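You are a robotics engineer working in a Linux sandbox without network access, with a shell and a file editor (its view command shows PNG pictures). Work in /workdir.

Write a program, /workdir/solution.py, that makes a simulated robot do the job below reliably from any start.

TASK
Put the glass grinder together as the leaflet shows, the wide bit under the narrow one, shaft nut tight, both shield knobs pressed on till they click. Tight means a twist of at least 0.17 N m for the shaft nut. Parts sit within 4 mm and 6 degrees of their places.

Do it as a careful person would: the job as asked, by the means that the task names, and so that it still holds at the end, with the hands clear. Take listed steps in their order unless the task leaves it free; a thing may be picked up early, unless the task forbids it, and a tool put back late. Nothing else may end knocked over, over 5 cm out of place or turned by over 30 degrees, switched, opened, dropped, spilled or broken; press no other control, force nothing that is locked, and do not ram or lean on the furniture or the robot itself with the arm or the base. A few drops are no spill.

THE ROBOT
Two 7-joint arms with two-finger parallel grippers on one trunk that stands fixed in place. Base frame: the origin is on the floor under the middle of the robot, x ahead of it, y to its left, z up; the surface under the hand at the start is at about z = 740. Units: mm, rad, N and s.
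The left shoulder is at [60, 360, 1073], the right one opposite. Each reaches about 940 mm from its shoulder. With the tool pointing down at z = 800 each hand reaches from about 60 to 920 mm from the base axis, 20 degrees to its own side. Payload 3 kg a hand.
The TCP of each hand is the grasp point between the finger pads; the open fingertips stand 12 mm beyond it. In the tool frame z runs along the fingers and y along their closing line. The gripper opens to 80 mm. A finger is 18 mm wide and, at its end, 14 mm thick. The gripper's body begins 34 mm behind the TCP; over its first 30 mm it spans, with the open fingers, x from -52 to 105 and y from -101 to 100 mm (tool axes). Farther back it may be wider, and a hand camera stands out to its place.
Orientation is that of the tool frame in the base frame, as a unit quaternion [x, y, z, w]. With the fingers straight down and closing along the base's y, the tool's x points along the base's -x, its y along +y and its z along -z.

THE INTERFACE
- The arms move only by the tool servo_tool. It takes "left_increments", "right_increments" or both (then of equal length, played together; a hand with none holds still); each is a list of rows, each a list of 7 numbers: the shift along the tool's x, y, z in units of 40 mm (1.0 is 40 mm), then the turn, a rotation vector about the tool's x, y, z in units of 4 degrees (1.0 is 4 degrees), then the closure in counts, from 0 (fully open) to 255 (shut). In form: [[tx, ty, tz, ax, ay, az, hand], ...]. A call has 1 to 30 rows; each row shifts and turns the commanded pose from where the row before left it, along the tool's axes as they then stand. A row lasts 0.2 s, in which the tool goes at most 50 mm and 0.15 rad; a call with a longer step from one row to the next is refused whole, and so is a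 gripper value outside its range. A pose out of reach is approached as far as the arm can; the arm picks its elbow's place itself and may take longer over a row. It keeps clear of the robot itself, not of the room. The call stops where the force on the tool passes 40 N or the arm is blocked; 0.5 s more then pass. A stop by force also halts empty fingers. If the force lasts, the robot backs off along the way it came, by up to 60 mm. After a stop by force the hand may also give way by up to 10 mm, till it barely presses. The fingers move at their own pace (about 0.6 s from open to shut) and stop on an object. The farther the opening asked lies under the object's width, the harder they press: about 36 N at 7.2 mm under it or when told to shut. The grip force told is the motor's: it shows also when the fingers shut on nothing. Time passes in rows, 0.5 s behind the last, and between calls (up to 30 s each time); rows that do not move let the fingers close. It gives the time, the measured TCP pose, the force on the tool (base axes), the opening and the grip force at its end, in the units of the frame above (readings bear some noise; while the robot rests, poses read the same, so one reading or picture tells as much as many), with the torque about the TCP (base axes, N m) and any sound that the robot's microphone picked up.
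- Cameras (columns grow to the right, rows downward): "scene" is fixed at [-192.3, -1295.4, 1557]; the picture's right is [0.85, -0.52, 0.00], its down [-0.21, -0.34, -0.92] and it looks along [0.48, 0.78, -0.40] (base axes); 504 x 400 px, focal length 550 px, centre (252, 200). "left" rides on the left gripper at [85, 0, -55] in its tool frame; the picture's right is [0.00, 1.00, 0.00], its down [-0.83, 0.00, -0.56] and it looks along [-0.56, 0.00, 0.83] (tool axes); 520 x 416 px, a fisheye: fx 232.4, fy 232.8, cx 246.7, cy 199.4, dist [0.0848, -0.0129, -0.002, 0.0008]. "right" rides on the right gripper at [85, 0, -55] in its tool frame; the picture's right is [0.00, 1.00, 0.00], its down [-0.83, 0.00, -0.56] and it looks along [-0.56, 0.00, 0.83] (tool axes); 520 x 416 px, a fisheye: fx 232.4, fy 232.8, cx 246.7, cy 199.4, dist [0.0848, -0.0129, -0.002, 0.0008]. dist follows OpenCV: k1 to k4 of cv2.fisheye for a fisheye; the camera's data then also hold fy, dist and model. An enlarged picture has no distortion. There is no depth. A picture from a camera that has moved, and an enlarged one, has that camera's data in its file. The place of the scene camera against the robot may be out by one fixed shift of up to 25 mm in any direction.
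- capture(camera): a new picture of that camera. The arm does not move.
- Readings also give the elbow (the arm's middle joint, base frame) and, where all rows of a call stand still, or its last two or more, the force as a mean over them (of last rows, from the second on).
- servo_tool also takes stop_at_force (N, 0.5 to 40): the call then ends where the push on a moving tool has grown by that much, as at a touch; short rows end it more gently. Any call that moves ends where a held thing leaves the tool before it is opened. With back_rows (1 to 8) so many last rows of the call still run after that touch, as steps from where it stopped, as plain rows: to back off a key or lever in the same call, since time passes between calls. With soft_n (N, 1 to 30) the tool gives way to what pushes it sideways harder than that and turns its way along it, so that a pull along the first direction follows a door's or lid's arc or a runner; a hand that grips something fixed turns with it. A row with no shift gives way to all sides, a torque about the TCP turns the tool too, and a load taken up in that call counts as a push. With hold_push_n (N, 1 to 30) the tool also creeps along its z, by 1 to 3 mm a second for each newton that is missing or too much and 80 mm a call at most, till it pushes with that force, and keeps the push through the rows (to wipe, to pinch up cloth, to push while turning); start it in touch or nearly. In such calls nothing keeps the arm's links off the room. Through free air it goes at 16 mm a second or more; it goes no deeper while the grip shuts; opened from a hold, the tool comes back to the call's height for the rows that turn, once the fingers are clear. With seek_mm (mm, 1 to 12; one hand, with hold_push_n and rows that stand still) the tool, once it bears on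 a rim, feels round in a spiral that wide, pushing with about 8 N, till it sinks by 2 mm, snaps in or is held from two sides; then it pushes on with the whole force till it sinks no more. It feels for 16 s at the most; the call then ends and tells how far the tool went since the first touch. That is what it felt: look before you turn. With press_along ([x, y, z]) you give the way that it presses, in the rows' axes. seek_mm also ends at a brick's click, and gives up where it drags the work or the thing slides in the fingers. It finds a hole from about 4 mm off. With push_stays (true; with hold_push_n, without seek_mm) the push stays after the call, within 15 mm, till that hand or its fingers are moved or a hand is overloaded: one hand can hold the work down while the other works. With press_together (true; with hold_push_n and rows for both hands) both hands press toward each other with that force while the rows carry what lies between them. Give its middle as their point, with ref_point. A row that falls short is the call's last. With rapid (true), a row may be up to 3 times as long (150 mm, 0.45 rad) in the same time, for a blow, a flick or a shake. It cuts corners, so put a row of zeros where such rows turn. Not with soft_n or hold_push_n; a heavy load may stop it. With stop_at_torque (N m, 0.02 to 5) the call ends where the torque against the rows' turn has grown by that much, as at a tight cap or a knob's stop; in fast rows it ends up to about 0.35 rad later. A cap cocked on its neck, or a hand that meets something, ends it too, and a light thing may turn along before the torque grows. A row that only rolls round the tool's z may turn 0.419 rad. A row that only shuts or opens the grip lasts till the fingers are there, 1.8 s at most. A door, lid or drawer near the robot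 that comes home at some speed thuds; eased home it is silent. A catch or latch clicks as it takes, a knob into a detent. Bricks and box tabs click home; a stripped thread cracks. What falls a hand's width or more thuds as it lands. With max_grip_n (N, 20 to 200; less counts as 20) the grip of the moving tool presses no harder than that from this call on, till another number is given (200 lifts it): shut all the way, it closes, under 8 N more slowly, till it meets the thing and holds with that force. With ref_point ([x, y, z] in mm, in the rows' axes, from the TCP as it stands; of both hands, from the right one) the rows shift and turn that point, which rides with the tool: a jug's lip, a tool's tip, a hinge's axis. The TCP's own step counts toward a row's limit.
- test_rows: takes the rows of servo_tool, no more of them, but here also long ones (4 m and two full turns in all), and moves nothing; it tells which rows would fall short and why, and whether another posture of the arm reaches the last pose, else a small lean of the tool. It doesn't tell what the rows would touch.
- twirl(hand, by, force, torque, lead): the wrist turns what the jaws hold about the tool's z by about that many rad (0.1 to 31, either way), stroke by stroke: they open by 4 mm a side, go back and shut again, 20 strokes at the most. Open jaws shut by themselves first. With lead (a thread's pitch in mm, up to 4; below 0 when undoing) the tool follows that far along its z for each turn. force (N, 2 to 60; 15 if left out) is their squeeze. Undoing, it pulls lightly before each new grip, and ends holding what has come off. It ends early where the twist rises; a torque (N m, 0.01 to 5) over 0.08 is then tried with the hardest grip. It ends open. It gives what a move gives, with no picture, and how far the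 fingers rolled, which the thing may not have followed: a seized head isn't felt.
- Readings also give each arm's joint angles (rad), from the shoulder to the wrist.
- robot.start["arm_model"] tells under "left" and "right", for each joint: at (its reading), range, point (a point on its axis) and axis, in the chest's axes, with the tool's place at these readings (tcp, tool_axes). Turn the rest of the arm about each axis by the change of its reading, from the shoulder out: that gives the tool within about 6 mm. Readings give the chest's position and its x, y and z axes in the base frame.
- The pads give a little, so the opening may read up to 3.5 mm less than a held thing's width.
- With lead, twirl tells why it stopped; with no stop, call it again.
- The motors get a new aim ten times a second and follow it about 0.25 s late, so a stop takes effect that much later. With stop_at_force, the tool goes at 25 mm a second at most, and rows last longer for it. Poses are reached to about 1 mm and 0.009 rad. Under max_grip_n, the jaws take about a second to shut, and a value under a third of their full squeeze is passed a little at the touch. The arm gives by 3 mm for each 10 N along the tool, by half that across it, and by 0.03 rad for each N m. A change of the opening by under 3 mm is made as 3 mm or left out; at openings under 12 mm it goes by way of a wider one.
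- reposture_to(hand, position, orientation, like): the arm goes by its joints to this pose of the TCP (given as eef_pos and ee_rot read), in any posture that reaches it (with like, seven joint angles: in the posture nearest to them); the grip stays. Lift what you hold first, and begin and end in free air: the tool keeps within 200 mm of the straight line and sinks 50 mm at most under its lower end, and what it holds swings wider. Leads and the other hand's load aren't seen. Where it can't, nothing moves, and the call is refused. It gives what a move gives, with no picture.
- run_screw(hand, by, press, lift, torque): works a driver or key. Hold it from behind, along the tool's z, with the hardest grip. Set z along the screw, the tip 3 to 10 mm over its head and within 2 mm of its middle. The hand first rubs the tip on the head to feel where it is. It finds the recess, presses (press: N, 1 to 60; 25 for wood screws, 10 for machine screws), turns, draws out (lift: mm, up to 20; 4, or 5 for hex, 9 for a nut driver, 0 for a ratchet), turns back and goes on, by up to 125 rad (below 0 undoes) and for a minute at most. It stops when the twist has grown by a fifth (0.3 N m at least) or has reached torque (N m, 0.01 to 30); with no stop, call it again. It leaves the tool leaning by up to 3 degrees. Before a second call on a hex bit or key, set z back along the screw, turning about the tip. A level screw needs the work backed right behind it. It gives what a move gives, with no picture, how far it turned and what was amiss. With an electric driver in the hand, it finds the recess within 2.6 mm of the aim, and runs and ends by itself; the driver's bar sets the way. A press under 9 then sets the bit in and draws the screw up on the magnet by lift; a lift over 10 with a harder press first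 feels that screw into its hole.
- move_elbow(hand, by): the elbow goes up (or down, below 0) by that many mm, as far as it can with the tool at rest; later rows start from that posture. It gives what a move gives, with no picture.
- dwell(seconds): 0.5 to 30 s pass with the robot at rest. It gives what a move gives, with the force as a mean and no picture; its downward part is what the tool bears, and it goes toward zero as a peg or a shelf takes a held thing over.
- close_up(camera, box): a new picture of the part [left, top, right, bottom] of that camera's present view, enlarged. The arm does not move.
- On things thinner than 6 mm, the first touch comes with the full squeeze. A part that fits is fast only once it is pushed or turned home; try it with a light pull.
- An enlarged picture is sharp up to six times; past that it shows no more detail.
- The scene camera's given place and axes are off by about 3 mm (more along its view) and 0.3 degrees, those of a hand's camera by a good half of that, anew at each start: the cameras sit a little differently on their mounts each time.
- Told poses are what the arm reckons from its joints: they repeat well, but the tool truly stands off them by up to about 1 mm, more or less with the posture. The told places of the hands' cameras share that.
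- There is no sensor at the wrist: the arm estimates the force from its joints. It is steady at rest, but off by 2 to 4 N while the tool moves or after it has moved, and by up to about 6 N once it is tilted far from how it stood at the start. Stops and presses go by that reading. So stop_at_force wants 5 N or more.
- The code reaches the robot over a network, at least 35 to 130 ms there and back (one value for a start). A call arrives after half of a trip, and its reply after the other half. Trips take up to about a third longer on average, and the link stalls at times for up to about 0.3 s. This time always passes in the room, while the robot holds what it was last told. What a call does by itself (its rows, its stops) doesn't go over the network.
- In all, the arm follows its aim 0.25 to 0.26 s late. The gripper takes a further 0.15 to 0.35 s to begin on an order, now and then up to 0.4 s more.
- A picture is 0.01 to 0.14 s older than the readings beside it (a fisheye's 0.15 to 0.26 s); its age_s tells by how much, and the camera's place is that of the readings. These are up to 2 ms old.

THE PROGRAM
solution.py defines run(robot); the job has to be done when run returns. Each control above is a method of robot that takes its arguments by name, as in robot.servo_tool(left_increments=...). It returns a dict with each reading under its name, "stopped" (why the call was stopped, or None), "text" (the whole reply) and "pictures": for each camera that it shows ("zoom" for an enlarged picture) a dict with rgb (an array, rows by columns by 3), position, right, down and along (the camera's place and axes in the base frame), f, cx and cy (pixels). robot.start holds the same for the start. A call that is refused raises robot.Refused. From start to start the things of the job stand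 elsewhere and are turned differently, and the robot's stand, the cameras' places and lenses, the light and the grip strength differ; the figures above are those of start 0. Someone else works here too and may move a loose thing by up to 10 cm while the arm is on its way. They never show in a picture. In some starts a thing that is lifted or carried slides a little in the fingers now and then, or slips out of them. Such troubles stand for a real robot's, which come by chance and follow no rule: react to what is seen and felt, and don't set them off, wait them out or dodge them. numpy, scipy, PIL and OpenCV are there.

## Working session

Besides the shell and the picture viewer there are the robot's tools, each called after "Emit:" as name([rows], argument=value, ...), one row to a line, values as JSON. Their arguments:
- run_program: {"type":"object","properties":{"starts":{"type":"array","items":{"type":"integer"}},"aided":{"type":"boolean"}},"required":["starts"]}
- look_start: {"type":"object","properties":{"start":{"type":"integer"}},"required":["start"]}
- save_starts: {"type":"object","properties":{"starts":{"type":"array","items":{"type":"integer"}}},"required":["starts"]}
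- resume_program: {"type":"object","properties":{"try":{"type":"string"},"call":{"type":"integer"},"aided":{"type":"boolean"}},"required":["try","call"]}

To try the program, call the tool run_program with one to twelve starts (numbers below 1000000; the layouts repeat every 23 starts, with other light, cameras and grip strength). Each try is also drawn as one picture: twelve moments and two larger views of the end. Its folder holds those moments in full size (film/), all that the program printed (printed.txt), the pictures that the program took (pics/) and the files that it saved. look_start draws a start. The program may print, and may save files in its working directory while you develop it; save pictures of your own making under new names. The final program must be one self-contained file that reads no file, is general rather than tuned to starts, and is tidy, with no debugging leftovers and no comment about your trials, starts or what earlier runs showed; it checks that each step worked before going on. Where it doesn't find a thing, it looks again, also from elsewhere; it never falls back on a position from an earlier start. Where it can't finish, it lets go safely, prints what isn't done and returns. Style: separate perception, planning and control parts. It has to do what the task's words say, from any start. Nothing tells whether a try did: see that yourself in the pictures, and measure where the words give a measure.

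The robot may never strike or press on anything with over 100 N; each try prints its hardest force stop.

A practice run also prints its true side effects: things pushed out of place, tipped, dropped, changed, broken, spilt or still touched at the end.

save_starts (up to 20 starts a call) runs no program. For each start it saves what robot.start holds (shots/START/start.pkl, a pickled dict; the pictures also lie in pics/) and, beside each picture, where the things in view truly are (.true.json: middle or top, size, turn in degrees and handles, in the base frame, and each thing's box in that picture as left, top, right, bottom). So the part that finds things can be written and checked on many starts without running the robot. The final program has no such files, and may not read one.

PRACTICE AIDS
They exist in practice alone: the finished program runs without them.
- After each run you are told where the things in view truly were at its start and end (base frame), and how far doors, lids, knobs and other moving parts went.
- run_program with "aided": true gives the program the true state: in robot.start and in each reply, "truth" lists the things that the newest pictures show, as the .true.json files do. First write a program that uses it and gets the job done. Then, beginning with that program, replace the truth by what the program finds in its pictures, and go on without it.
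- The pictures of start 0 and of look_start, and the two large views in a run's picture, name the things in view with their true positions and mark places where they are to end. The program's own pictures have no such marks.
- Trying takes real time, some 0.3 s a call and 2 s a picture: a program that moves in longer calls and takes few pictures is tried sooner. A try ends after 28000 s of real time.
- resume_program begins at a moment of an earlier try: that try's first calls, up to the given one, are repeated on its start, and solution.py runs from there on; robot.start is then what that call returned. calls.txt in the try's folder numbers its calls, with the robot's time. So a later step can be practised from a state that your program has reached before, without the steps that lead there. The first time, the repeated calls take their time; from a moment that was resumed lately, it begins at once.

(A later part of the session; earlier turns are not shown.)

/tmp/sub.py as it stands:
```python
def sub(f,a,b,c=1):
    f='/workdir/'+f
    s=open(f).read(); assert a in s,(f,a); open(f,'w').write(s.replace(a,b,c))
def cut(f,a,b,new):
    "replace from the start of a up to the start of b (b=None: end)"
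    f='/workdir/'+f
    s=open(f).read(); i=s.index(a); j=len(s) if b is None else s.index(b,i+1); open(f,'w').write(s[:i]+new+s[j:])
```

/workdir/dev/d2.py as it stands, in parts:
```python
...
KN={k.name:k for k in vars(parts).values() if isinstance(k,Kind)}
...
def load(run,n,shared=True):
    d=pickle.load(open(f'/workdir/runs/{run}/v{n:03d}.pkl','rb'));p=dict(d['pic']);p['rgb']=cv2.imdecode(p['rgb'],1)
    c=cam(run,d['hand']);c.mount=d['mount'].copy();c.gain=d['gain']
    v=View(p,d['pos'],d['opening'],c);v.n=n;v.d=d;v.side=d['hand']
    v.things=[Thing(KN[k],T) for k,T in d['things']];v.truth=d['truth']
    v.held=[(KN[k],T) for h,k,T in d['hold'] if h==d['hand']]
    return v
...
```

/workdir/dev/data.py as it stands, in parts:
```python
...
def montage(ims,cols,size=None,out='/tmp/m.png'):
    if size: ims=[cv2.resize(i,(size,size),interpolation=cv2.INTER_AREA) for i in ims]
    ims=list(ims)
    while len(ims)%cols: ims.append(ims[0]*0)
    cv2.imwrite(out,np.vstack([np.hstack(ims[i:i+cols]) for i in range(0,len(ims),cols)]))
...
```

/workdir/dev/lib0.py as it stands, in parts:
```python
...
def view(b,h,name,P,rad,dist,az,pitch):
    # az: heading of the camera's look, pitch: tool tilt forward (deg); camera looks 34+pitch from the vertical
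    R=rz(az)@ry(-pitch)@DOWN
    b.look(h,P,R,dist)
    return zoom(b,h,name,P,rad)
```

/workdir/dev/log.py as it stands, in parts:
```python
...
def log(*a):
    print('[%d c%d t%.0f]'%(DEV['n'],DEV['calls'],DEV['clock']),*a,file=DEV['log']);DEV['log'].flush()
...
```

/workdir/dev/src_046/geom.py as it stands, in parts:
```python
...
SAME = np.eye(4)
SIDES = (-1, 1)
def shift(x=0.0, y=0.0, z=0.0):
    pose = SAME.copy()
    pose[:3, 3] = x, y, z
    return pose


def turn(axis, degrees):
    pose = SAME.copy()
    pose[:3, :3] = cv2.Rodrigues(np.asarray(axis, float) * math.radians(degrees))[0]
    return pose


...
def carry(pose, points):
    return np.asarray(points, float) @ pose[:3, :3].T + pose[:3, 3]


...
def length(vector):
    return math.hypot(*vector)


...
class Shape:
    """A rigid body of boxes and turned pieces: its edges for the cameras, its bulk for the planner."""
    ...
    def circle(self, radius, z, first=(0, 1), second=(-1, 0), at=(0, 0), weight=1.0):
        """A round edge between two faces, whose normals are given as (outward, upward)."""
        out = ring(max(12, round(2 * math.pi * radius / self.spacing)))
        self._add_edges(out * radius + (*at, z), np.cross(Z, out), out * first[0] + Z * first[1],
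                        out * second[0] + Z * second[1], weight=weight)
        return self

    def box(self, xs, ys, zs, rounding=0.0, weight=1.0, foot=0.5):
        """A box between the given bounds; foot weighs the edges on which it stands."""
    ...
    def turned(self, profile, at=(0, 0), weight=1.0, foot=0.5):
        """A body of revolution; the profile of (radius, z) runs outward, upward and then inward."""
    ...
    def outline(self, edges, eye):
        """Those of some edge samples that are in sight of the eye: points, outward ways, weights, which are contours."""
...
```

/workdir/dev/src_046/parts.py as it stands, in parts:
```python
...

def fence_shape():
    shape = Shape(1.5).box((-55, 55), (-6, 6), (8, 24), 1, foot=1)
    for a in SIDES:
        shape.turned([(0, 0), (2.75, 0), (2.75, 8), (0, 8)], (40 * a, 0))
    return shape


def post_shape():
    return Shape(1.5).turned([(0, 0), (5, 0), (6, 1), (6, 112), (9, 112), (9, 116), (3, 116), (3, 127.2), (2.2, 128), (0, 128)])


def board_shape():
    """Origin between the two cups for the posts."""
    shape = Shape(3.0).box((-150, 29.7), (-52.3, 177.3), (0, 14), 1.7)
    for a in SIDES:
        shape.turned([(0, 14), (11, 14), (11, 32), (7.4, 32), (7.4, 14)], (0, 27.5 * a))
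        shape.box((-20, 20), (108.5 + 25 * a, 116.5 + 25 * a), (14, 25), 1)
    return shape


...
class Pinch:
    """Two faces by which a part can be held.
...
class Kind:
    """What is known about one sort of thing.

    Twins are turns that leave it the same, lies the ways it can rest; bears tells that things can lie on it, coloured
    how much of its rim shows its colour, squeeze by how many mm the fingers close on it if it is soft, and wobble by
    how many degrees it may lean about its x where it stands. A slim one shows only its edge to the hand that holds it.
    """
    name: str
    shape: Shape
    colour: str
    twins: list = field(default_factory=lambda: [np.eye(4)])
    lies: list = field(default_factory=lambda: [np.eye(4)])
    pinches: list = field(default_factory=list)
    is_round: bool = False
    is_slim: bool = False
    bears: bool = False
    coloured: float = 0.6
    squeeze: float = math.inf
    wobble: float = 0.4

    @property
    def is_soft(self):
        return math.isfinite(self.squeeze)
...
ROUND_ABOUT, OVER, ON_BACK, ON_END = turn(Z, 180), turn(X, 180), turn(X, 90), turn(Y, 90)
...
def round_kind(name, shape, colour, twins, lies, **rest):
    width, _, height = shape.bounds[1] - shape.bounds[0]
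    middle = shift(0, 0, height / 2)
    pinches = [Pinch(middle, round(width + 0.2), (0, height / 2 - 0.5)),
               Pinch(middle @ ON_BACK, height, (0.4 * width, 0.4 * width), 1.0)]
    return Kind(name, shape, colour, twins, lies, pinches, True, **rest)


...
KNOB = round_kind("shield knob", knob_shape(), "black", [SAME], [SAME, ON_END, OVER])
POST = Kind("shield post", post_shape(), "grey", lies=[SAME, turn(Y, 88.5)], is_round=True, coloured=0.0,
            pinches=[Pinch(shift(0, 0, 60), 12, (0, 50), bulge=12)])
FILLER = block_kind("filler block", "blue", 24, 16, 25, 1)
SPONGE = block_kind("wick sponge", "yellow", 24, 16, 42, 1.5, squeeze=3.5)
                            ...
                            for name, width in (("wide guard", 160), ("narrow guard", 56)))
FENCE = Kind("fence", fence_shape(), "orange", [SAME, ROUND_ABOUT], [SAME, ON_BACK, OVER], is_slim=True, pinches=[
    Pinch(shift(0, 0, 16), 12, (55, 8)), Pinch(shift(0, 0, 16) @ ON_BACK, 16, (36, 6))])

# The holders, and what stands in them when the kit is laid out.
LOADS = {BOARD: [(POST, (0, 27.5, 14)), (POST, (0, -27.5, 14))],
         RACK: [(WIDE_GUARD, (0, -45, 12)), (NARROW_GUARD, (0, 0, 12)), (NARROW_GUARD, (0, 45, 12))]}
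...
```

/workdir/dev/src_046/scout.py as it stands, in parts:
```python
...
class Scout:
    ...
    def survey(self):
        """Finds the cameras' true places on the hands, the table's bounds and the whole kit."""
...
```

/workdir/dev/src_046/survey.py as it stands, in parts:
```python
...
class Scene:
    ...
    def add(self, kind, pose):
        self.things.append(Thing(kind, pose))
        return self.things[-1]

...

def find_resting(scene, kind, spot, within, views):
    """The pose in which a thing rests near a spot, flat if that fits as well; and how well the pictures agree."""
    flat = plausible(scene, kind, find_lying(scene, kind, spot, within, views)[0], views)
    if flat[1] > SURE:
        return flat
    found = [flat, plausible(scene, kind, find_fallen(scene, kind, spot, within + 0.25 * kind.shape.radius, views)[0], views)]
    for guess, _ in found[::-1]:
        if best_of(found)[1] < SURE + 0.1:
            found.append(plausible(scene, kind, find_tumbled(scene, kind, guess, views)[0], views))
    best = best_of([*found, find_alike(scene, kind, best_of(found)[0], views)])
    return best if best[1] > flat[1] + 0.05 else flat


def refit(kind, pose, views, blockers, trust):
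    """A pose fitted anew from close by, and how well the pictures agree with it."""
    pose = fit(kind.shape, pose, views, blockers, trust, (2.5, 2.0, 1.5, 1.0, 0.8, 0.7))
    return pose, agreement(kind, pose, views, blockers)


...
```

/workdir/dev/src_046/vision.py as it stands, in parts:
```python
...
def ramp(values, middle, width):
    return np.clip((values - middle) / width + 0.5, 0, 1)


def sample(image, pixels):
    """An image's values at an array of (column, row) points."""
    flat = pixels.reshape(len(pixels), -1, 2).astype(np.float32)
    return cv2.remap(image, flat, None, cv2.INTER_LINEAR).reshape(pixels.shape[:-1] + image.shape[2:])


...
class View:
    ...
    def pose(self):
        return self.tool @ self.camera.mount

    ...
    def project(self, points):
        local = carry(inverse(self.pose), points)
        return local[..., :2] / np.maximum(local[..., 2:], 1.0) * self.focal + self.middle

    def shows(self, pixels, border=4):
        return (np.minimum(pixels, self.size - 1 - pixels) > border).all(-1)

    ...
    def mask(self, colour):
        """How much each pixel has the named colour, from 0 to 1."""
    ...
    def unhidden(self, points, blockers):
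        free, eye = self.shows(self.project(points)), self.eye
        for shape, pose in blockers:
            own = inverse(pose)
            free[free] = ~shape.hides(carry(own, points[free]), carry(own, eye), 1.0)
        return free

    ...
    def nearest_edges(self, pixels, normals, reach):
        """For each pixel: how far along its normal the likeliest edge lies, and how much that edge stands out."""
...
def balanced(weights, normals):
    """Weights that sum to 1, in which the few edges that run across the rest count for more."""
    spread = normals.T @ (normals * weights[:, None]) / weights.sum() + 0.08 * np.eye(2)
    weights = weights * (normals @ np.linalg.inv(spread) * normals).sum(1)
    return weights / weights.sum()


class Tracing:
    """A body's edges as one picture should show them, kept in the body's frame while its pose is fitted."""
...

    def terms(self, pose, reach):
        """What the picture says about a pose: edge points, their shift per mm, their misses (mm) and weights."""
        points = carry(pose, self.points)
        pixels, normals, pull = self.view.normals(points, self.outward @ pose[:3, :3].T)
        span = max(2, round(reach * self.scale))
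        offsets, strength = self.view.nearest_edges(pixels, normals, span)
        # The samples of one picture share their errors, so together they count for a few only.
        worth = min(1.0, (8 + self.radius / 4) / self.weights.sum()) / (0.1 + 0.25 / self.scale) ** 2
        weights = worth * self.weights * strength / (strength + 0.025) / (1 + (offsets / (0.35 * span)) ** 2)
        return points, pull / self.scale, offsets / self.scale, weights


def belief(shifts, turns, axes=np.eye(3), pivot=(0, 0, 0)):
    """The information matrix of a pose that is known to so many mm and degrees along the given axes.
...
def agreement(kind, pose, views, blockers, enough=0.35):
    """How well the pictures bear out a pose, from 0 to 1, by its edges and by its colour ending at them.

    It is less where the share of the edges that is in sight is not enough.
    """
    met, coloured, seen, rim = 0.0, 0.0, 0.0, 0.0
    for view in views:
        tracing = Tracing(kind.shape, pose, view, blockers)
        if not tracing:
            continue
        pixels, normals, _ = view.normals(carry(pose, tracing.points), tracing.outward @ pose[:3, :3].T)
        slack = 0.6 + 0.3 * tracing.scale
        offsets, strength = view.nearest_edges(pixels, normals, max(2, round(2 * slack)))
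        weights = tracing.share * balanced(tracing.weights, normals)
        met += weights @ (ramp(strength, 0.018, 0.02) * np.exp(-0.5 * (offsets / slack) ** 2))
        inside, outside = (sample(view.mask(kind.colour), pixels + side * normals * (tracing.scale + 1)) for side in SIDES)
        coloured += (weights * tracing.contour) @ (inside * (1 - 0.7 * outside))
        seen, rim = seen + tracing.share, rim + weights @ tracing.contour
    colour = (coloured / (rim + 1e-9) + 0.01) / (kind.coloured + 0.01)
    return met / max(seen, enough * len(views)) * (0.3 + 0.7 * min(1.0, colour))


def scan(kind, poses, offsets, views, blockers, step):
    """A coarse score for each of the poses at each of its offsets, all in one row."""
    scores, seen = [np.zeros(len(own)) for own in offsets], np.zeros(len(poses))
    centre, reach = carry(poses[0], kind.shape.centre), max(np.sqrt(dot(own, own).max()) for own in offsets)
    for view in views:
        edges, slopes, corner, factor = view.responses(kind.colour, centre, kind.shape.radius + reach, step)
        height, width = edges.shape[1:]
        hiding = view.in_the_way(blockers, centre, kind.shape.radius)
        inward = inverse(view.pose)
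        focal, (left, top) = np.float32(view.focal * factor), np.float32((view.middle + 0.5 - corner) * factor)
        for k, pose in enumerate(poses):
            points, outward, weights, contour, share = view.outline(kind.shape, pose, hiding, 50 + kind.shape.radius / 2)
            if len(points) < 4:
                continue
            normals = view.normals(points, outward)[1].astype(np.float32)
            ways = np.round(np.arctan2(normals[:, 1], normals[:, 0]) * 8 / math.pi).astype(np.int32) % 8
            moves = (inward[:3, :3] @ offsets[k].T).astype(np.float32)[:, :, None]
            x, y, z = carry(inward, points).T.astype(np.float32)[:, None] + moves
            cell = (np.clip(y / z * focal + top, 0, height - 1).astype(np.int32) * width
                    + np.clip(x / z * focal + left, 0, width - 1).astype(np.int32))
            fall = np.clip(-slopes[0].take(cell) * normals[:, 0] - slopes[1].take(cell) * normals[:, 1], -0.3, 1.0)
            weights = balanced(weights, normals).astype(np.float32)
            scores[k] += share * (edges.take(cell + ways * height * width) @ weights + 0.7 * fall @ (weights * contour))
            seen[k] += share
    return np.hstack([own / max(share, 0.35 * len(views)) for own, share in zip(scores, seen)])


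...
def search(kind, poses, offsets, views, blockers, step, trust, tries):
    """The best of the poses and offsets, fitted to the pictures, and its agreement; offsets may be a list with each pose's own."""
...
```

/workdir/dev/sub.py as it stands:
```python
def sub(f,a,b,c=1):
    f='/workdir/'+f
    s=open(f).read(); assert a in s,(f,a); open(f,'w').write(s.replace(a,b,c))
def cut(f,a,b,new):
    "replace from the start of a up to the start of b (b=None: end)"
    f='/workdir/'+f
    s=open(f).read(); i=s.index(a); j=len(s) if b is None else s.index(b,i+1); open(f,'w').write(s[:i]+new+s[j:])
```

```bash
cd /workdir && cp dev/sub.py /tmp/sub.py && cat > /tmp/ed.py <<'EOF'
from sub import *
cut('src/parts.py','def fence_shape():','def board_shape():','''def pegs_shape():
    shape = Shape(1.5)
    for a in SIDES:
        shape.turned([(0, 0), (2.75, 0), (2.75, 8), (0, 8)], (40 * a, 0))
    return shape


def fence_shape():
    return pegs_shape().box((-55, 55), (-6, 6), (8, 24), 1, foot=1)


POST_HEAD = [(6, 112), (9, 112), (9, 116), (3, 116), (3, 127.2), (2.2, 128), (0, 128)]


''')
sub('src/parts.py','''    how many degrees it may lean about its x where it stands. A slim one shows only its edge to the hand that holds it.
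''','''    how many degrees it may lean about its x where it stands. A slim one shows only its edge to the hand that holds it.
    Rivals are turns that leave it much the same but for one small piece, its mark.
''')
sub('src/parts.py','''    is_round: bool = False
    is_slim''','''    rivals: list = field(default_factory=list)
    mark: Shape = None
    is_round: bool = False
    is_slim''')
sub('src/parts.py','return Kind(name, shape, colour, twins, lies, pinches, True, **rest)','return Kind(name, shape, colour, twins, lies, pinches, is_round=True, **rest)')
cut('src/parts.py','POST = Kind(','FILLER = ','''POST = Kind("shield post", Shape(1.5).turned([(0, 0), (5, 0), (6, 1), *POST_HEAD]), "grey", lies=[SAME, turn(Y, 88.5)],
            pinches=[Pinch(shift(0, 0, 60), 12, (0, 50), bulge=12)], rivals=[shift(0, 0, 128) @ OVER],
            mark=Shape(1.5).turned(POST_HEAD), is_round=True, coloured=0.0)
''')
cut('src/parts.py','FENCE = Kind(','# The holders','''FENCE = Kind("fence", fence_shape(), "orange", [SAME, ROUND_ABOUT], [SAME, ON_BACK, OVER],
             [Pinch(shift(0, 0, 16), 12, (55, 8)), Pinch(shift(0, 0, 16) @ ON_BACK, 16, (36, 6))],
             [shift(0, 0, 16) @ turn(X, roll) @ shift(0, 0, -16) for roll in (90, 180, 270)], pegs_shape(), is_slim=True)

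''')
sub('src/vision.py','''    def terms(self, pose, reach):''','''    def matches(self, pose):
        """The edges' pixels, normals and weights in the picture, and how well it shows each, from 0 to 1."""
        pixels, normals, _ = self.view.normals(carry(pose, self.points), self.outward @ pose[:3, :3].T)
        slack = 0.6 + 0.3 * self.scale
        offsets, strength = self.view.nearest_edges(pixels, normals, max(2, round(2 * slack)))
        shown = ramp(strength, 0.018, 0.02) * np.exp(-0.5 * (offsets / slack) ** 2)
        return pixels, normals, self.share * balanced(self.weights, normals), shown

    def terms(self, pose, reach):''')
cut('src/vision.py','        pixels, normals, _ = view.normals(carry(pose, tracing.points)','        inside, outside','''        pixels, normals, weights, shown = tracing.matches(pose)
        met += weights @ shown
''')
sub('src/vision.py','def scan(kind,','''def mark_shown(kind, pose, views, blockers):
    """How clearly pictures show a thing's mark where a pose has it; below zero if they show that it is not there."""
    tracings = (Tracing(kind.mark, pose, view, [*blockers, (kind.shape, pose)]) for view in views)
    return sum(weights @ (shown - 0.3) for *_, weights, shown in (tracing.matches(pose) for tracing in tracings if tracing))


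def scan(kind,''')
EOF
cd /workdir && PYTHONPATH=/tmp python3 /tmp/ed.py && cd dev && cat data.py | head -20 && cat > t51.py <<'EOF'
from d2 import *
import re,glob,os
def test(kind,pose,views,blockers,tag):
    out=[]
    for r in [SAME]+kind.rivals:
        p,s=refit(kind,pose@r,views,blockers,belief((2,2,2),(5,5,5)))
        out.append('%5.2f/%.2f'%(mark_shown(kind,p,views,blockers),s))
    print(tag,' '.join(out))
def nearest(v,kind,c):
    return min([t for t in v.things if t.kind is kind],key=lambda t:length(t.centre-c))
name=sys.argv[1];kind=KN[name]
for run in sys.argv[2:]:
    step=None
    for l in open(f'/workdir/runs/{run}/log.txt'):
        m=re.search('===== (.*) state',l)
        if m: step=m[1]
        m=re.search(r'near %s \[(.*?)\].* \[([\d, ]+)\]$'%name,l)
        if m and step:
            vs=[load(run,int(n)) for n in m[2].split(',')]
            t=nearest(vs[0],kind,np.array(m[1].split(),float))
            test(kind,t.pose,vs,[o.body for o in vs[0].things if o is not t],f'{run} near {m[2]}')
        m=re.search(r'SEATED.* \[([\d, ]+)\]$',l)
        if m and step==name:
            vs=[load(run,int(n)) for n in m[1].split(',')]
            ts=[t for t in vs[-1].things if t.kind is kind]
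            if not ts: continue
            t=min(ts,key=lambda t:length(t.centre-vs[-1].eye))
            test(kind,t.pose,vs,[o.body for o in vs[-1].things if o is not t],f'{run} seat {m[1]}')
EOF
cd /workdir/runs; R=$(ls -d 046_* 044_*); cd ../dev; python3 t51.py fence $R
```

```text
import sys,pickle,glob,json,os; sys.path.insert(0,'/workdir/src')
import numpy as np
np.set_printoptions(precision=2,suppress=True,linewidth=170)
def truth(s):
    out={}
    for c in ['scene','left','right']:
        for t in json.load(open(f'/workdir/shots/{s%23}/pics/000_{c}.true.json'))['things']: out[(t['name'],tuple(t['centre']))]=t
    return list(out.values())
from survey import *
def cams(run):
    c=pickle.load(open(f'/workdir/runs/{run}/cams.pkl','rb')) if os.path.exists(f'/workdir/runs/{run}/cams.pkl') else pickle.load(open('/workdir/shots/0/start.pkl','rb'))['pictures']
    return {h:Camera(dict(c[h],rgb=np.zeros((416,520,3)))) for h in ('left','right')}
def views(run,pat,C):
    out=[]
    for f in sorted(glob.glob(f'/workdir/runs/{run}/{pat}.pkl')):
        p,rd,h=pickle.load(open(f,'rb'))[:3];v=View(p,rd[h+'_eef_pos'],rd[h+'_grip_width'],C[h]);v.name=os.path.basename(f)[:-4];v.side=h;out.append(v)
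    return out
def overlay(v,things,scale=1,blockers=(),gamma=.75):
    im=cv2.resize((255*(v.rgb[:,:,::-1]/255.)**gamma).astype(np.uint8),None,fx=scale,fy=scale,interpolation=cv2.INTER_CUBIC)
    for shape,pose in things:
044_start1 near 155  0.00/0.97 -0.22/0.20 -0.22/0.61 -0.03/0.25
044_start1 seat 161, 162  0.00/0.95 -0.26/0.41 -0.37/0.71 -0.15/0.32
044_start10 near 146  0.00/0.99 -0.14/0.20 -0.30/0.70 -0.18/0.18
044_start10 seat 152, 153  0.00/0.90  0.25/0.60 -0.41/0.68 -0.30/0.35
044_start12 near 190  0.00/0.98 -0.16/0.47 -0.25/0.70 -0.17/0.35
044_start12 seat 197, 198  0.00/0.93 -0.04/0.57 -0.40/0.69 -0.20/0.45
044_start19 near 135  0.12/0.82 -0.27/0.30  0.03/0.75  0.00/0.60
044_start19 seat 144, 145  0.00/0.84  0.20/0.57 -0.40/0.64 -0.35/0.47
044_start20 near 135  0.00/0.99  0.04/0.38 -0.27/0.74  0.11/0.35
044_start20 seat 141, 142  0.00/0.88 -0.14/0.45 -0.44/0.64 -0.24/0.41
044_start21 near 158  0.00/0.99 -0.11/0.19 -0.28/0.70 -0.22/0.33
044_start21 seat 164, 165  0.00/0.92  0.03/0.45 -0.30/0.70 -0.06/0.46
044_start22 near 169  0.00/0.99 -0.03/0.29 -0.16/0.74 -0.20/0.42
044_start22 seat 175, 176  0.00/0.90 -0.01/0.40 -0.32/0.69 -0.23/0.32
044_start5 near 185  0.00/0.99 -0.12/0.17 -0.30/0.69 -0.03/0.26
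044_start5 seat 191, 192 -0.05/0.30  0.03/0.19 -0.45/0.24 -0.08/0.18
044_start5 seat 191, 192, 193, 194 -0.05/0.20 -0.39/0.10 -0.89/0.16 -0.24/0.11
044_start5 near 199  0.00/0.98  0.03/0.25 -0.19/0.74  0.11/0.43
044_start5 near 204  0.00/0.96  0.19/0.40 -0.30/0.70 -0.03/0.42
044_start5 seat 213, 214 -0.00/0.66 -0.11/0.41 -0.53/0.61 -0.05/0.40
046_start23 near 163  0.00/0.96 -0.12/0.17 -0.30/0.67  0.00/0.36
046_start23 near 168  0.03/0.74 -0.30/0.38  0.06/0.77  0.00/0.66
046_start23 seat 177, 178  0.00/0.89 -0.01/0.44  0.45/0.81 -0.14/0.43
046_start27 near 140  0.00/0.96 -0.21/0.34 -0.23/0.69  0.04/0.35
046_start27 seat 146, 147  0.00/0.94  0.34/0.58 -0.42/0.70 -0.24/0.49
046_start28 near 176  0.00/0.95  0.04/0.38 -0.20/0.68 -0.17/0.38
046_start28 seat 182, 183  0.00/0.94  0.03/0.30 -0.46/0.70 -0.14/0.32
046_start37 near 136  0.11/0.82 -0.30/0.41 -0.01/0.73  0.00/0.66
046_start37 seat 145, 146  0.00/0.93 -0.01/0.50 -0.37/0.71 -0.12/0.43
046_start40 near 150  0.00/1.00 -0.14/0.18 -0.26/0.74 -0.21/0.21
046_start40 seat 156, 157  0.00/0.92  0.24/0.56 -0.40/0.71 -0.25/0.45
046_start41 near 151  0.10/0.89 -0.29/0.43 -0.22/0.69  0.00/0.78
046_start41 seat 160, 161  0.00/0.94  0.11/0.55 -0.44/0.72 -0.40/0.44
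```

```bash
cd /workdir/dev && cat > t52.py <<'EOF'
from d2 import *
ims=[]
def crop(run,n,r,pose=None):
    v=load(run,n);t=[t for t in v.things if t.kind is FENCE]
    pose=t[0].pose if pose is None else pose
    b=[o.body for o in v.things if o.kind is not FENCE]
    p,s=refit(FENCE,pose@([SAME]+FENCE.rivals)[r],[v],b,belief((2,2,2),(5,5,5)))
    for a in SIDES:
        c=v.project(carry(p,(40*a,0,4)))
        if not v.shows(c): continue
        k=5;im=cv2.resize((255*(v.rgb[:,:,::-1]/255.)**.75).astype(np.uint8),None,fx=k,fy=k,interpolation=cv2.INTER_CUBIC)
        P=v.outline(FENCE.shape,p,[],5000)[0]
        for x,y in (v.project(P)+0.5)*k: cv2.circle(im,(int(x),int(y)),1,(0,255,0),-1)
        x,y=((c+0.5)*k).astype(int);im=cv2.copyMakeBorder(im,150,150,150,150,0)
        ims.append(im[y:y+300,x:x+300].copy())
    return p
p=crop('046_start23',168,2)
for n in (165,166,167): crop('046_start23',n,0,p)
crop('046_start37',136,0);crop('044_start19',135,0)
montage(ims,4,300)
EOF
python3 t52.py
```

```text
(no output)
```

View /tmp/m.png

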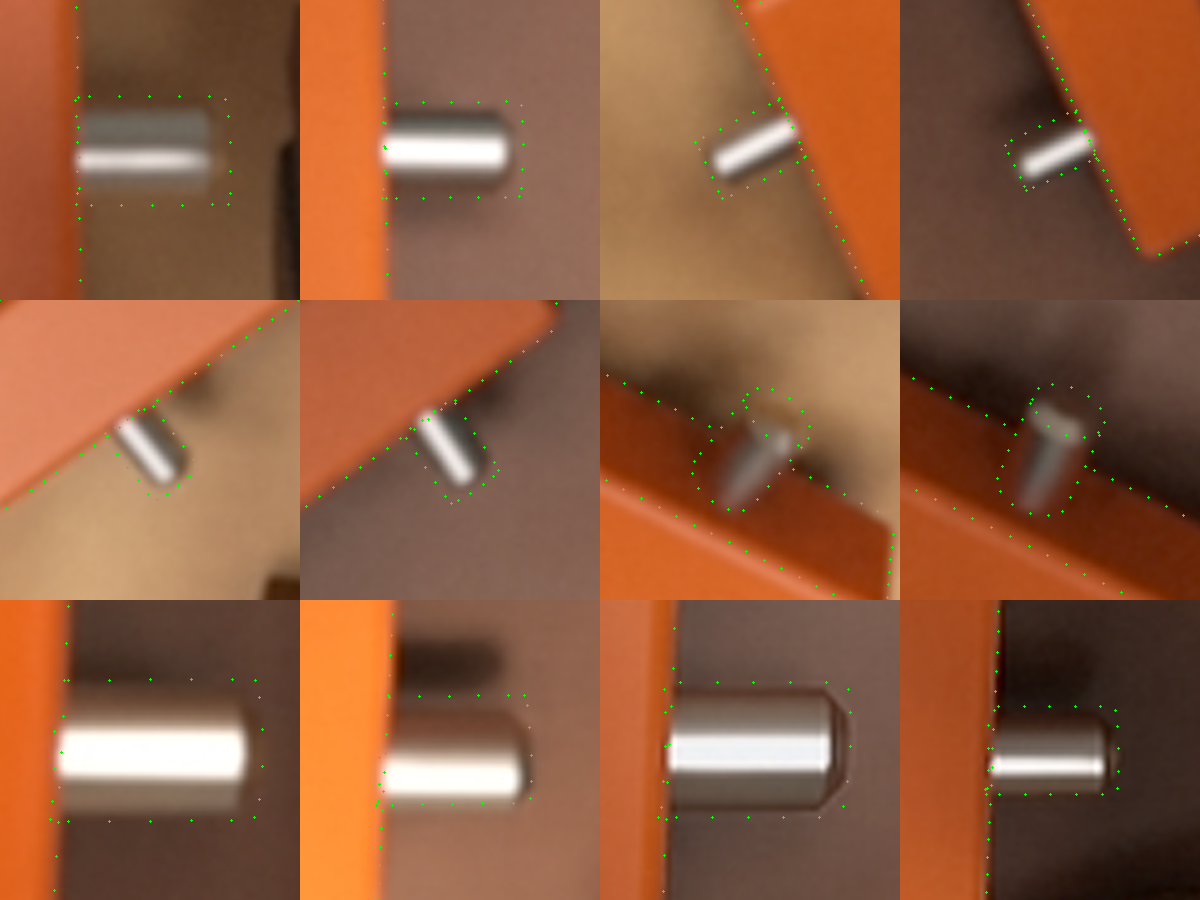

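```bash
cd /workdir/runs; grep -H "examine shield post" 04*/log.txt | cut -c1-190 | head -20; grep -H "examine fence" 04*/log.txt | grep -v "tilt [0-9]\.\|tilt 1[01]\." | cut -c1-190 | head -30
```

```text
040_start4/log.txt:[209 c1072 t1878] examine shield post [710.4 -60.7 743.2] yaw -0.7 tilt 92.2 err [-10.6  52.3 -15.8] tr(yaw -96.0 tilt 102) score 0.00 1.6s
040_start4/log.txt:[219 c1107 t1943] examine shield post [632.1 172.8 837.7] yaw 0.7 tilt 100.8 err [ -73.9 -130.2  -36.3] tr(yaw -52.0 tilt 0) score 0.00 2.5s
040_start4/log.txt:[222 c1118 t1962] examine shield post [955.  -45.4 746.7] yaw 90.4 tilt 91.4 err [234.   67.6 -12.3] tr(yaw -96.0 tilt 102) score 0.27 1.7s
040_start4/log.txt:[225 c1130 t1985] examine shield post [637.3 231.9 836. ] yaw 172.2 tilt 96.1 err [-68.7 -71.1 -38. ] tr(yaw -52.0 tilt 0) score 0.00 2.3s
040_start4/log.txt:[228 c1141 t2007] examine shield post [955.  -44.9 746.4] yaw 88.7 tilt 89.2 err [234.   68.1 -12.6] tr(yaw -96.0 tilt 102) score 0.28 1.8s
040_start4/log.txt:[249 c1212 t2110] examine shield post [724.7 210.8 834.1] yaw 84.6 tilt 102.0 err [ 18.7 -92.2 -39.9] tr(yaw -52.0 tilt 0) score 0.00 3.1s
040_start4/log.txt:[252 c1223 t2130] examine shield post [967.3 -44.6 745.7] yaw 88.6 tilt 89.0 err [246.3  68.4 -13.3] tr(yaw -96.0 tilt 102) score 0.28 1.9s
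040_start4/log.txt:[255 c1232 t2141] examine shield post [969.6 -45.  746.1] yaw 88.6 tilt 89.1 err [248.6  68.  -12.9] tr(yaw -96.0 tilt 102) score 0.27 1.8s
040_start4/log.txt:[258 c1245 t2169] examine shield post [606.5 592.  742.5] yaw 62.1 tilt 89.9 err [ -99.5  289.  -131.5] tr(yaw -52.0 tilt 0) score 0.26 1.6s
040_start4/log.txt:[277 c1314 t2293] examine shield post [658.1 208.2 844.7] yaw 174.0 tilt 87.7 err [-47.9 -94.8 -29.3] tr(yaw -52.0 tilt 0) score 0.34 3.3s
040_start4/log.txt:[280 c1325 t2314] examine shield post [689.9 174.4 836.4] yaw -99.0 tilt 100.3 err [ -16.1 -128.6  -37.6] tr(yaw -52.0 tilt 0) score 0.38 2.5s
040_start4/log.txt:[283 c1337 t2338] examine shield post [954.2 -44.9 746.4] yaw 89.1 tilt 89.9 err [233.2  68.1 -12.6] tr(yaw -96.0 tilt 102) score 0.29 1.7s
040_start4/log.txt:[286 c1350 t2364] examine shield post [601.7 593.8 741.2] yaw 62.1 tilt 90.1 err [-104.3  290.8 -132.8] tr(yaw -52.0 tilt 0) score 0.24 1.7s
040_start4/log.txt:[288 c1359 t2383] examine shield post [705.1 -59.  757.8] yaw -3.1 tilt 88.4 err [-15.9  54.   -1.2] tr(yaw -96.0 tilt 102) score 0.00 0.3s
040_start4/log.txt:[298 c1395 t2450] examine shield post [958.7 -44.9 746.5] yaw 88.7 tilt 89.2 err [237.7  68.1 -12.5] tr(yaw -96.0 tilt 102) score 0.27 1.7s
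040_start4/log.txt:[301 c1404 t2461] examine shield post [954.6 -45.4 746.7] yaw 90.5 tilt 91.4 err [233.6  67.6 -12.3] tr(yaw -96.0 tilt 102) score 0.27 1.7s
040_start4/log.txt:[304 c1413 t2473] examine shield post [959.7 -45.  746.4] yaw 88.7 tilt 89.2 err [238.7  68.  -12.6] tr(yaw -96.0 tilt 102) score 0.28 1.8s
040_start4/log.txt:[307 c1425 t2498] examine shield post [673.  221.  834.3] yaw -91.5 tilt 99.8 err [-33.  -82.  -39.7] tr(yaw -52.0 tilt 0) score 0.31 3.4s
040_start4/log.txt:[328 c1499 t2612] examine shield post [705.6 216.4 835.8] yaw -87.9 tilt 104.4 err [ -0.4 -86.6 -38.2] tr(yaw -52.0 tilt 0) score 0.41 3.0s
040_start4/log.txt:[331 c1509 t2630] examine shield post [958.9 -45.4 746.8] yaw 88.7 tilt 89.3 err [237.9  67.6 -12.2] tr(yaw -96.0 tilt 102) score 0.28 1.7s
040_start18/log.txt:[50 c180 t298] examine fence [758.6 251.1 745.2] yaw 91.8 tilt 89.5 err [ 11.6 238.1  -8.8] tr(yaw -159.0 tilt 93) score 0.00 2.5s
040_start18/log.txt:[52 c187 t311] examine fence [914.4 392.6 745.1] yaw -167.8 tilt 90.0 err [167.4 379.6  -8.9] tr(yaw -159.0 tilt 93) score 0.09 0.5s
040_start6/log.txt:[44 c156 t244] examine fence [ 538.5 -227.8  746.1] yaw -64.7 tilt 95.1 err [-0.5  0.2  0.1] tr(yaw 116.0 tilt 90) score 0.65 2.0s
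040_start6/log.txt:[146 c713 t1309] examine fence [ 538.2 -227.8  746.1] yaw -64.9 tilt 90.0 err [-0.8  0.2  0.1] tr(yaw 116.0 tilt 90) score 0.63 0.6s
040_start6/log.txt:[150 c743 t1366] examine fence [ 497.5 -102.8  745.7] yaw -25.9 tilt 90.1 err [ 43.5 -12.8  -0.3] tr(yaw 154.0 tilt 90) score 0.00 0.7s
040_start6/log.txt:[157 c767 t1409] examine fence [453.9 -89.4 745.4] yaw 154.4 tilt 89.7 err [-0.1  0.6 -0.6] tr(yaw 154.0 tilt 90) score 0.65 0.4s
042_start11/log.txt:[43 c148 t221] examine fence [ 451.7 -139.9  746.2] yaw -18.6 tilt 89.9 err [0.7 0.1 0.2] tr(yaw -19.0 tilt 90) score 0.72 0.5s
042_start13/log.txt:[43 c148 t226] examine fence [ 489.5 -295.4  754.5] yaw 178.7 tilt 90.0 err [-0.5  0.6  0.5] tr(yaw 179.0 tilt 90) score 0.77 1.9s
042_start15/log.txt:[146 c713 t1258] examine fence [465.3 241.9 746.1] yaw 159.7 tilt 66.6 err [-1.7 -3.1 -5.9] tr(yaw 160.0 tilt 180) score 0.46 13.1s
042_start15/log.txt:[153 c743 t1322] examine fence [466.3 244.7 752.3] yaw 159.8 tilt 179.8 err [-0.7 -0.3  0.3] tr(yaw 160.0 tilt 180) score 0.83 0.5s
042_start18/log.txt:[43 c151 t222] examine fence [746.2  14.3 754.4] yaw -158.9 tilt 92.2 err [-0.8  1.3  0.4] tr(yaw -159.0 tilt 93) score 0.84 2.5s
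044_start19/log.txt:[43 c154 t231] examine fence [ 593.6 -369.4  747. ] yaw 72.0 tilt 90.0 err [0.6 0.6 1. ] tr(yaw -108.0 tilt 90) score 0.74 0.5s
044_start5/log.txt:[199 c1029 t1875] examine fence [752.1  87.2 841.2] yaw -92.7 tilt 21.3 err [0.1 0.2 1.2] tr(yaw 88.0 tilt 21) score 0.81 8.4s
044_start5/log.txt:[204 c1055 t1921] examine fence [751.6  88.2 840.9] yaw 87.9 tilt 22.2 err [0.6 0.2 0.9] tr(yaw 88.0 tilt 22) score 0.80 8.9s
046_start23/log.txt:[168 c841 t1472] examine fence [661.1  41.1 755.3] yaw 43.7 tilt 78.5 err [-5.9  5.1 -1.7] tr(yaw -136.0 tilt 99) score 0.58 9.4s
046_start37/log.txt:[43 c149 t232] examine fence [745.1   3.8 745.3] yaw 85.3 tilt 89.8 err [ 0.1  1.8 -0.7] tr(yaw -95.0 tilt 90) score 0.72 0.5s
046_start41/log.txt:[43 c151 t224] examine fence [747.   12.4 754.2] yaw 20.9 tilt 91.3 err [ 0.  -0.6  0.2] tr(yaw -159.0 tilt 93) score 0.82 2.0s
```

```bash
cd /workdir && cp dev/src_046/parts.py dev/src_046/vision.py src/ && cp dev/sub.py /tmp/sub.py && cat > /tmp/ed.py <<'EOF'
from sub import *
cut('src/parts.py','def fence_shape():','def post_shape():','''def bar_shape():
    return Shape(1.5).box((-55, 55), (-6, 6), (8, 24), 1, foot=1)


def fence_shape():
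    shape = bar_shape()
    for a in SIDES:
        shape.turned([(0, 0), (2.75, 0), (2.75, 8), (0, 8)], (40 * a, 0))
    return shape


''')
sub('src/survey.py','def find_resting(','''def pegs_shown(pose, views, blockers):
    """How much greyer pictures are where a pose has the fence's steel pegs than beside them, up to 1."""
    pegs, excess = np.array([(40 * a, 0, z) for a in SIDES for z in (1.5, 3, 4.5, 6)]), []
    probes = pegs[:, None, None] + np.add.outer((0, -10, 10), np.linspace(-2, 2, 9))[..., None] * X
    for view in views:
        grey = sample(view.mask("grey"), view.project(carry(pose, probes))).max(2)
        free = view.unhidden(carry(pose, pegs), [*blockers, view.hand, (bar_shape(), pose)])
        excess += list((grey[:, 0] - grey[:, 1:].mean(1))[free])
    return sum(excess) / max(len(excess), 4)


def find_resting(''')
EOF
PYTHONPATH=/tmp python3 /tmp/ed.py && cd dev && cat > t51.py <<'EOF'
from d2 import *
import re,glob,os
RIV=[shift(0, 0, 16) @ turn(X, roll) @ shift(0, 0, -16) for roll in (0,90, 180, 270)]
def test(kind,pose,views,blockers,tag):
    out=[]
    for r in RIV:
        p,s=refit(kind,pose@r,views,blockers,belief((2,2,2),(5,5,5)))
        out.append('%5.2f/%.2f'%(pegs_shown(p,views,blockers),s))
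    print(tag,' '.join(out))
def nearest(v,kind,c):
    return min([t for t in v.things if t.kind is kind],key=lambda t:length(t.centre-c))
name='fence';kind=KN[name]
for run in sys.argv[1:]:
    step=None
    for l in open(f'/workdir/runs/{run}/log.txt'):
        m=re.search('===== (.*) state',l)
        if m: step=m[1]
        m=re.search(r'near %s \[(.*?)\].* \[([\d, ]+)\]$'%name,l)
        if m and step:
            vs=[load(run,int(n)) for n in m[2].split(',')]
            t=nearest(vs[0],kind,np.array(m[1].split(),float))
            test(kind,t.pose,vs,[o.body for o in vs[0].things if o is not t],f'{run} near {m[2]}')
        m=re.search(r'SEATED.* \[([\d, ]+)\]$',l)
        if m and step==name:
            vs=[load(run,int(n)) for n in m[1].split(',')]
            ts=[t for t in vs[-1].things if t.kind is kind]
            if not ts: continue
            t=min(ts,key=lambda t:length(t.centre-vs[-1].eye))
            test(kind,t.pose,vs,[o.body for o in vs[-1].things if o is not t],f'{run} seat {m[1]}')
EOF
cd /workdir/runs; R=$(ls -d 046_* 044_start19 044_start5 044_start10 042_*); cd ../dev; python3 t51.py $R 2>&1 | tail -50
```

```text
042_start11 near 151  1.00/0.82  0.00/0.35  0.00/0.72  0.00/0.57
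042_start11 seat 160, 161  0.00/0.88 -0.05/0.60  0.00/0.69 -0.18/0.41
042_start13 near 145  1.00/0.79  0.00/0.68  0.00/0.74  0.00/0.39
042_start13 seat 154, 155  0.00/0.90  0.00/0.55  0.03/0.68 -0.03/0.48
042_start15 near 138  0.00/0.99  0.00/0.41  0.00/0.71  0.00/0.40
042_start15 near 153  0.69/0.87  0.00/0.33  0.00/0.98  0.00/0.19
042_start15 seat 162, 163  0.00/0.89  0.01/0.49 -0.12/0.67 -0.03/0.45
042_start18 near 156  0.96/0.69  0.00/0.76  0.01/0.62  0.00/0.53
042_start3 near 157  0.00/0.97  0.00/0.15  0.00/0.68  0.00/0.22
042_start3 seat 163, 164  0.00/0.78  0.02/0.39 -0.07/0.60 -0.03/0.41
042_start7 near 180  0.00/1.00  0.00/0.32  0.00/0.77  0.00/0.32
042_start7 seat 186, 187  0.00/0.86 -0.01/0.42 -0.10/0.67 -0.03/0.39
042_start8 near 209  0.00/0.92  0.00/0.40  0.00/0.77  0.00/0.38
042_start8 seat 215, 216  0.00/0.91  0.00/0.59 -0.07/0.68 -0.02/0.50
044_start10 near 146  0.00/0.99 -0.03/0.20  0.00/0.70  0.00/0.18
044_start10 seat 152, 153  0.00/0.90  0.00/0.60 -0.09/0.68 -0.05/0.35
044_start19 near 135  1.00/0.82  0.00/0.30  0.00/0.75  0.00/0.60
044_start19 seat 144, 145  0.00/0.84  0.04/0.57 -0.06/0.64 -0.07/0.47
044_start5 near 185  0.00/0.99  0.00/0.17  0.00/0.69  0.00/0.26
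044_start5 seat 191, 192  0.00/0.30  0.00/0.19 -0.12/0.24  0.00/0.18
044_start5 seat 191, 192, 193, 194 -0.02/0.20 -0.02/0.10 -0.19/0.16 -0.00/0.11
044_start5 near 199  0.00/0.98  0.01/0.25 -0.06/0.74  0.00/0.43
044_start5 near 204  0.00/0.96  0.00/0.40 -0.02/0.70  0.00/0.42
044_start5 seat 213, 214  0.00/0.66 -0.13/0.41 -0.04/0.61 -0.02/0.40
046_start23 near 163  0.00/0.96  0.00/0.17  0.00/0.67  0.00/0.36
046_start23 near 168  0.00/0.74  0.00/0.38  1.00/0.77  0.00/0.66
046_start23 seat 177, 178  0.00/0.89 -0.20/0.44  0.11/0.81  0.02/0.43
046_start27 near 140  0.00/0.96  0.00/0.34  0.00/0.69  0.00/0.35
046_start27 seat 146, 147  0.00/0.94 -0.19/0.58 -0.06/0.70 -0.02/0.49
046_start28 near 176  0.00/0.95  0.00/0.38  0.00/0.68  0.00/0.38
046_start28 seat 182, 183  0.00/0.94 -0.01/0.30 -0.12/0.70 -0.10/0.32
046_start37 near 136  1.00/0.82  0.00/0.41  0.00/0.73  0.00/0.66
046_start37 seat 145, 146  0.00/0.93  0.00/0.50 -0.10/0.71 -0.06/0.43
046_start40 near 150  0.00/1.00  0.24/0.18  0.00/0.74 -0.00/0.21
046_start40 seat 156, 157  0.00/0.92  0.02/0.56 -0.09/0.71 -0.13/0.45
046_start41 near 151  0.92/0.89  0.00/0.43  0.00/0.69  0.00/0.78
046_start41 seat 160, 161  0.00/0.94  0.01/0.55 -0.03/0.72 -0.00/0.44
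```

```bash
cd /workdir && cat > /tmp/ed.py <<'EOF'
from sub import *
cut('src/survey.py','def pegs_shown(','def find_resting(','''def pegs_shown(pose, views, blockers):
    """How much greyer or less orange pictures are where a pose has the fence's steel pegs than beside them."""
    pegs, excess = np.array([(40 * a, 0, z) for a in SIDES for z in (1.5, 3, 4.5, 6)]), []
    probes = pegs[:, None, None] + np.add.outer((0, -10, 10), np.linspace(-2, 2, 9))[..., None] * X
    for view in views:
        steel = sample(view.mask("grey") - view.mask("orange"), view.project(carry(pose, probes))).max(2)
        free = view.unhidden(carry(pose, pegs), [*blockers, view.hand, (bar_shape(), pose)])
        excess += list((steel[:, 0] - steel[:, 1:].mean(1))[free])
    return sum(excess) / max(len(excess), 4)


''')
EOF
PYTHONPATH=/tmp python3 /tmp/ed.py && cd /workdir/runs; R=$(ls -d 046_* 044_start19 044_start5 044_start10 042_start15); cd ../dev; python3 t51.py $R 2>&1 | tail -50 | awk '{print}' | grep -E "seat|168|153|199|204"; python3 d2.py 046_start23 2 -520 177 178
```

```text
042_start15 near 153  1.28/0.87 -0.04/0.33  0.00/0.98  0.00/0.19
042_start15 seat 162, 163  0.00/0.89 -0.04/0.49 -0.27/0.67 -0.05/0.45
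044_start10 seat 152, 153  0.00/0.90 -0.02/0.60 -0.24/0.68 -0.11/0.35
044_start19 seat 144, 145  0.00/0.84  0.04/0.57 -0.12/0.64 -0.10/0.47
044_start5 seat 191, 192  0.00/0.30  0.00/0.19 -0.26/0.24  0.00/0.18
044_start5 seat 191, 192, 193, 194 -0.15/0.20 -0.05/0.10 -0.38/0.16  0.00/0.11
044_start5 near 199  0.00/0.98  0.01/0.25 -0.24/0.74  0.00/0.43
044_start5 near 204  0.00/0.96  0.00/0.40 -0.12/0.70  0.00/0.42
044_start5 seat 213, 214  0.00/0.66 -0.26/0.41 -0.14/0.61 -0.06/0.40
046_start23 near 168  0.00/0.74 -0.15/0.38  1.08/0.77  0.00/0.66
046_start23 seat 177, 178  0.00/0.89 -0.21/0.44  0.29/0.81 -0.04/0.43
046_start27 seat 146, 147  0.00/0.94 -0.20/0.58 -0.15/0.70 -0.05/0.49
046_start28 seat 182, 183  0.00/0.94  0.01/0.30 -0.25/0.70 -0.10/0.32
046_start37 seat 145, 146  0.00/0.93  0.00/0.50 -0.23/0.71 -0.13/0.43
046_start40 seat 156, 157  0.00/0.92  0.02/0.56 -0.22/0.71 -0.18/0.45
046_start41 seat 160, 161  0.00/0.94 -0.01/0.55 -0.14/0.72 -0.07/0.44
```

```bash
cd /workdir && cat > /tmp/ed.py <<'EOF'
from sub import *
cut('src/survey.py','def pegs_shown(','def find_resting(','''def pegs_shown(pose, view, blockers):
    """How much greyer or less orange a picture is where a pose has the fence's steel pegs than beside them."""
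    pegs = np.array([(40 * a, 0, z) for a in SIDES for z in (1.5, 3, 4.5, 6)])
    probes = pegs[:, None, None] + np.add.outer((0, -10, 10), np.linspace(-2, 2, 9))[..., None] * X
    steel = sample(view.mask("grey") - view.mask("orange"), view.project(carry(pose, probes))).max(2)
    free = view.unhidden(carry(pose, pegs), [*blockers, view.hand, (bar_shape(), pose)])
    return (steel[:, 0] - steel[:, 1:].mean(1))[free].sum() / max(free.sum(), 4)


def find_rolled(kind, pose, views, blockers):
    """The fence's pose if pictures show its pegs on another side of the bar than a pose has them, or else None."""
    if kind is not FENCE:
        return None
    rolls = [pose @ shift(0, 0, 16) @ turn(X, roll) @ shift(0, 0, -16) for roll in (0, 180, 90, 270)]
    fits = [refit(kind, roll, views, blockers, belief((2, 2, 2), (5, 5, 5))) for roll in rolls]
    shown = [max(pegs_shown(roll, view, blockers) for view in views) * (score > 0.6 * fits[0][1]) for roll, score in fits]
    return fits[np.argmax(shown)][0] if max(shown) > max(shown[0], 0) + 0.35 else None


''')
EOF
PYTHONPATH=/tmp python3 /tmp/ed.py && cd dev && sed -i "s/pegs_shown(p,views,blockers)/max(pegs_shown(p,v,blockers) for v in views)/; s/print(tag,' '.join(out))/print(tag,' '.join(out),'ROLLED' if find_rolled(kind,pose,views,blockers) is not None else '')/" t51.py; cd /workdir/runs; R=$(ls -d 046_* 044_* 042_* 040_*); cd ../dev; python3 t51.py $R 2>&1 > /tmp/o.txt; wc -l /tmp/o.txt; grep -E "ROLLED" /tmp/o.txt; python3 - <<'EOF'
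import re
for l in open('/tmp/o.txt'):
    v=re.findall(r'(-?\d\.\d\d)/(\d\.\d\d)',l)
    if len(v)==4 and max(float(a) for a,b in v[1:])>0.12: print(l.strip())
EOF
```

```text
64 /tmp/o.txt
046_start23 near 168  0.00/0.74 -0.15/0.38  1.08/0.77  0.00/0.66 ROLLED
046_start23 seat 177, 178  0.00/0.89 -0.03/0.44  0.97/0.81  0.07/0.43 ROLLED
040_start16 near 156  0.00/0.99  0.00/0.36 -0.13/0.71  0.19/0.23
040_start17 near 139  0.00/0.99  0.22/0.36 -0.19/0.77 -0.03/0.37
040_start6 seat 166, 167  0.00/0.95 -0.00/0.55  0.03/0.71  0.23/0.48
044_start12 near 190  0.00/0.98  0.00/0.47 -0.06/0.70  0.23/0.35
044_start21 seat 164, 165  0.00/0.92  0.13/0.45 -0.18/0.70 -0.03/0.46
044_start5 seat 191, 192, 193, 194  0.00/0.20  0.00/0.10 -0.02/0.16  0.25/0.11
046_start23 near 168  0.00/0.74 -0.15/0.38  1.08/0.77  0.00/0.66 ROLLED
046_start23 seat 177, 178  0.00/0.89 -0.03/0.44  0.97/0.81  0.07/0.43 ROLLED
046_start40 near 150  0.00/1.00  0.24/0.18 -0.23/0.74 -0.00/0.21
```

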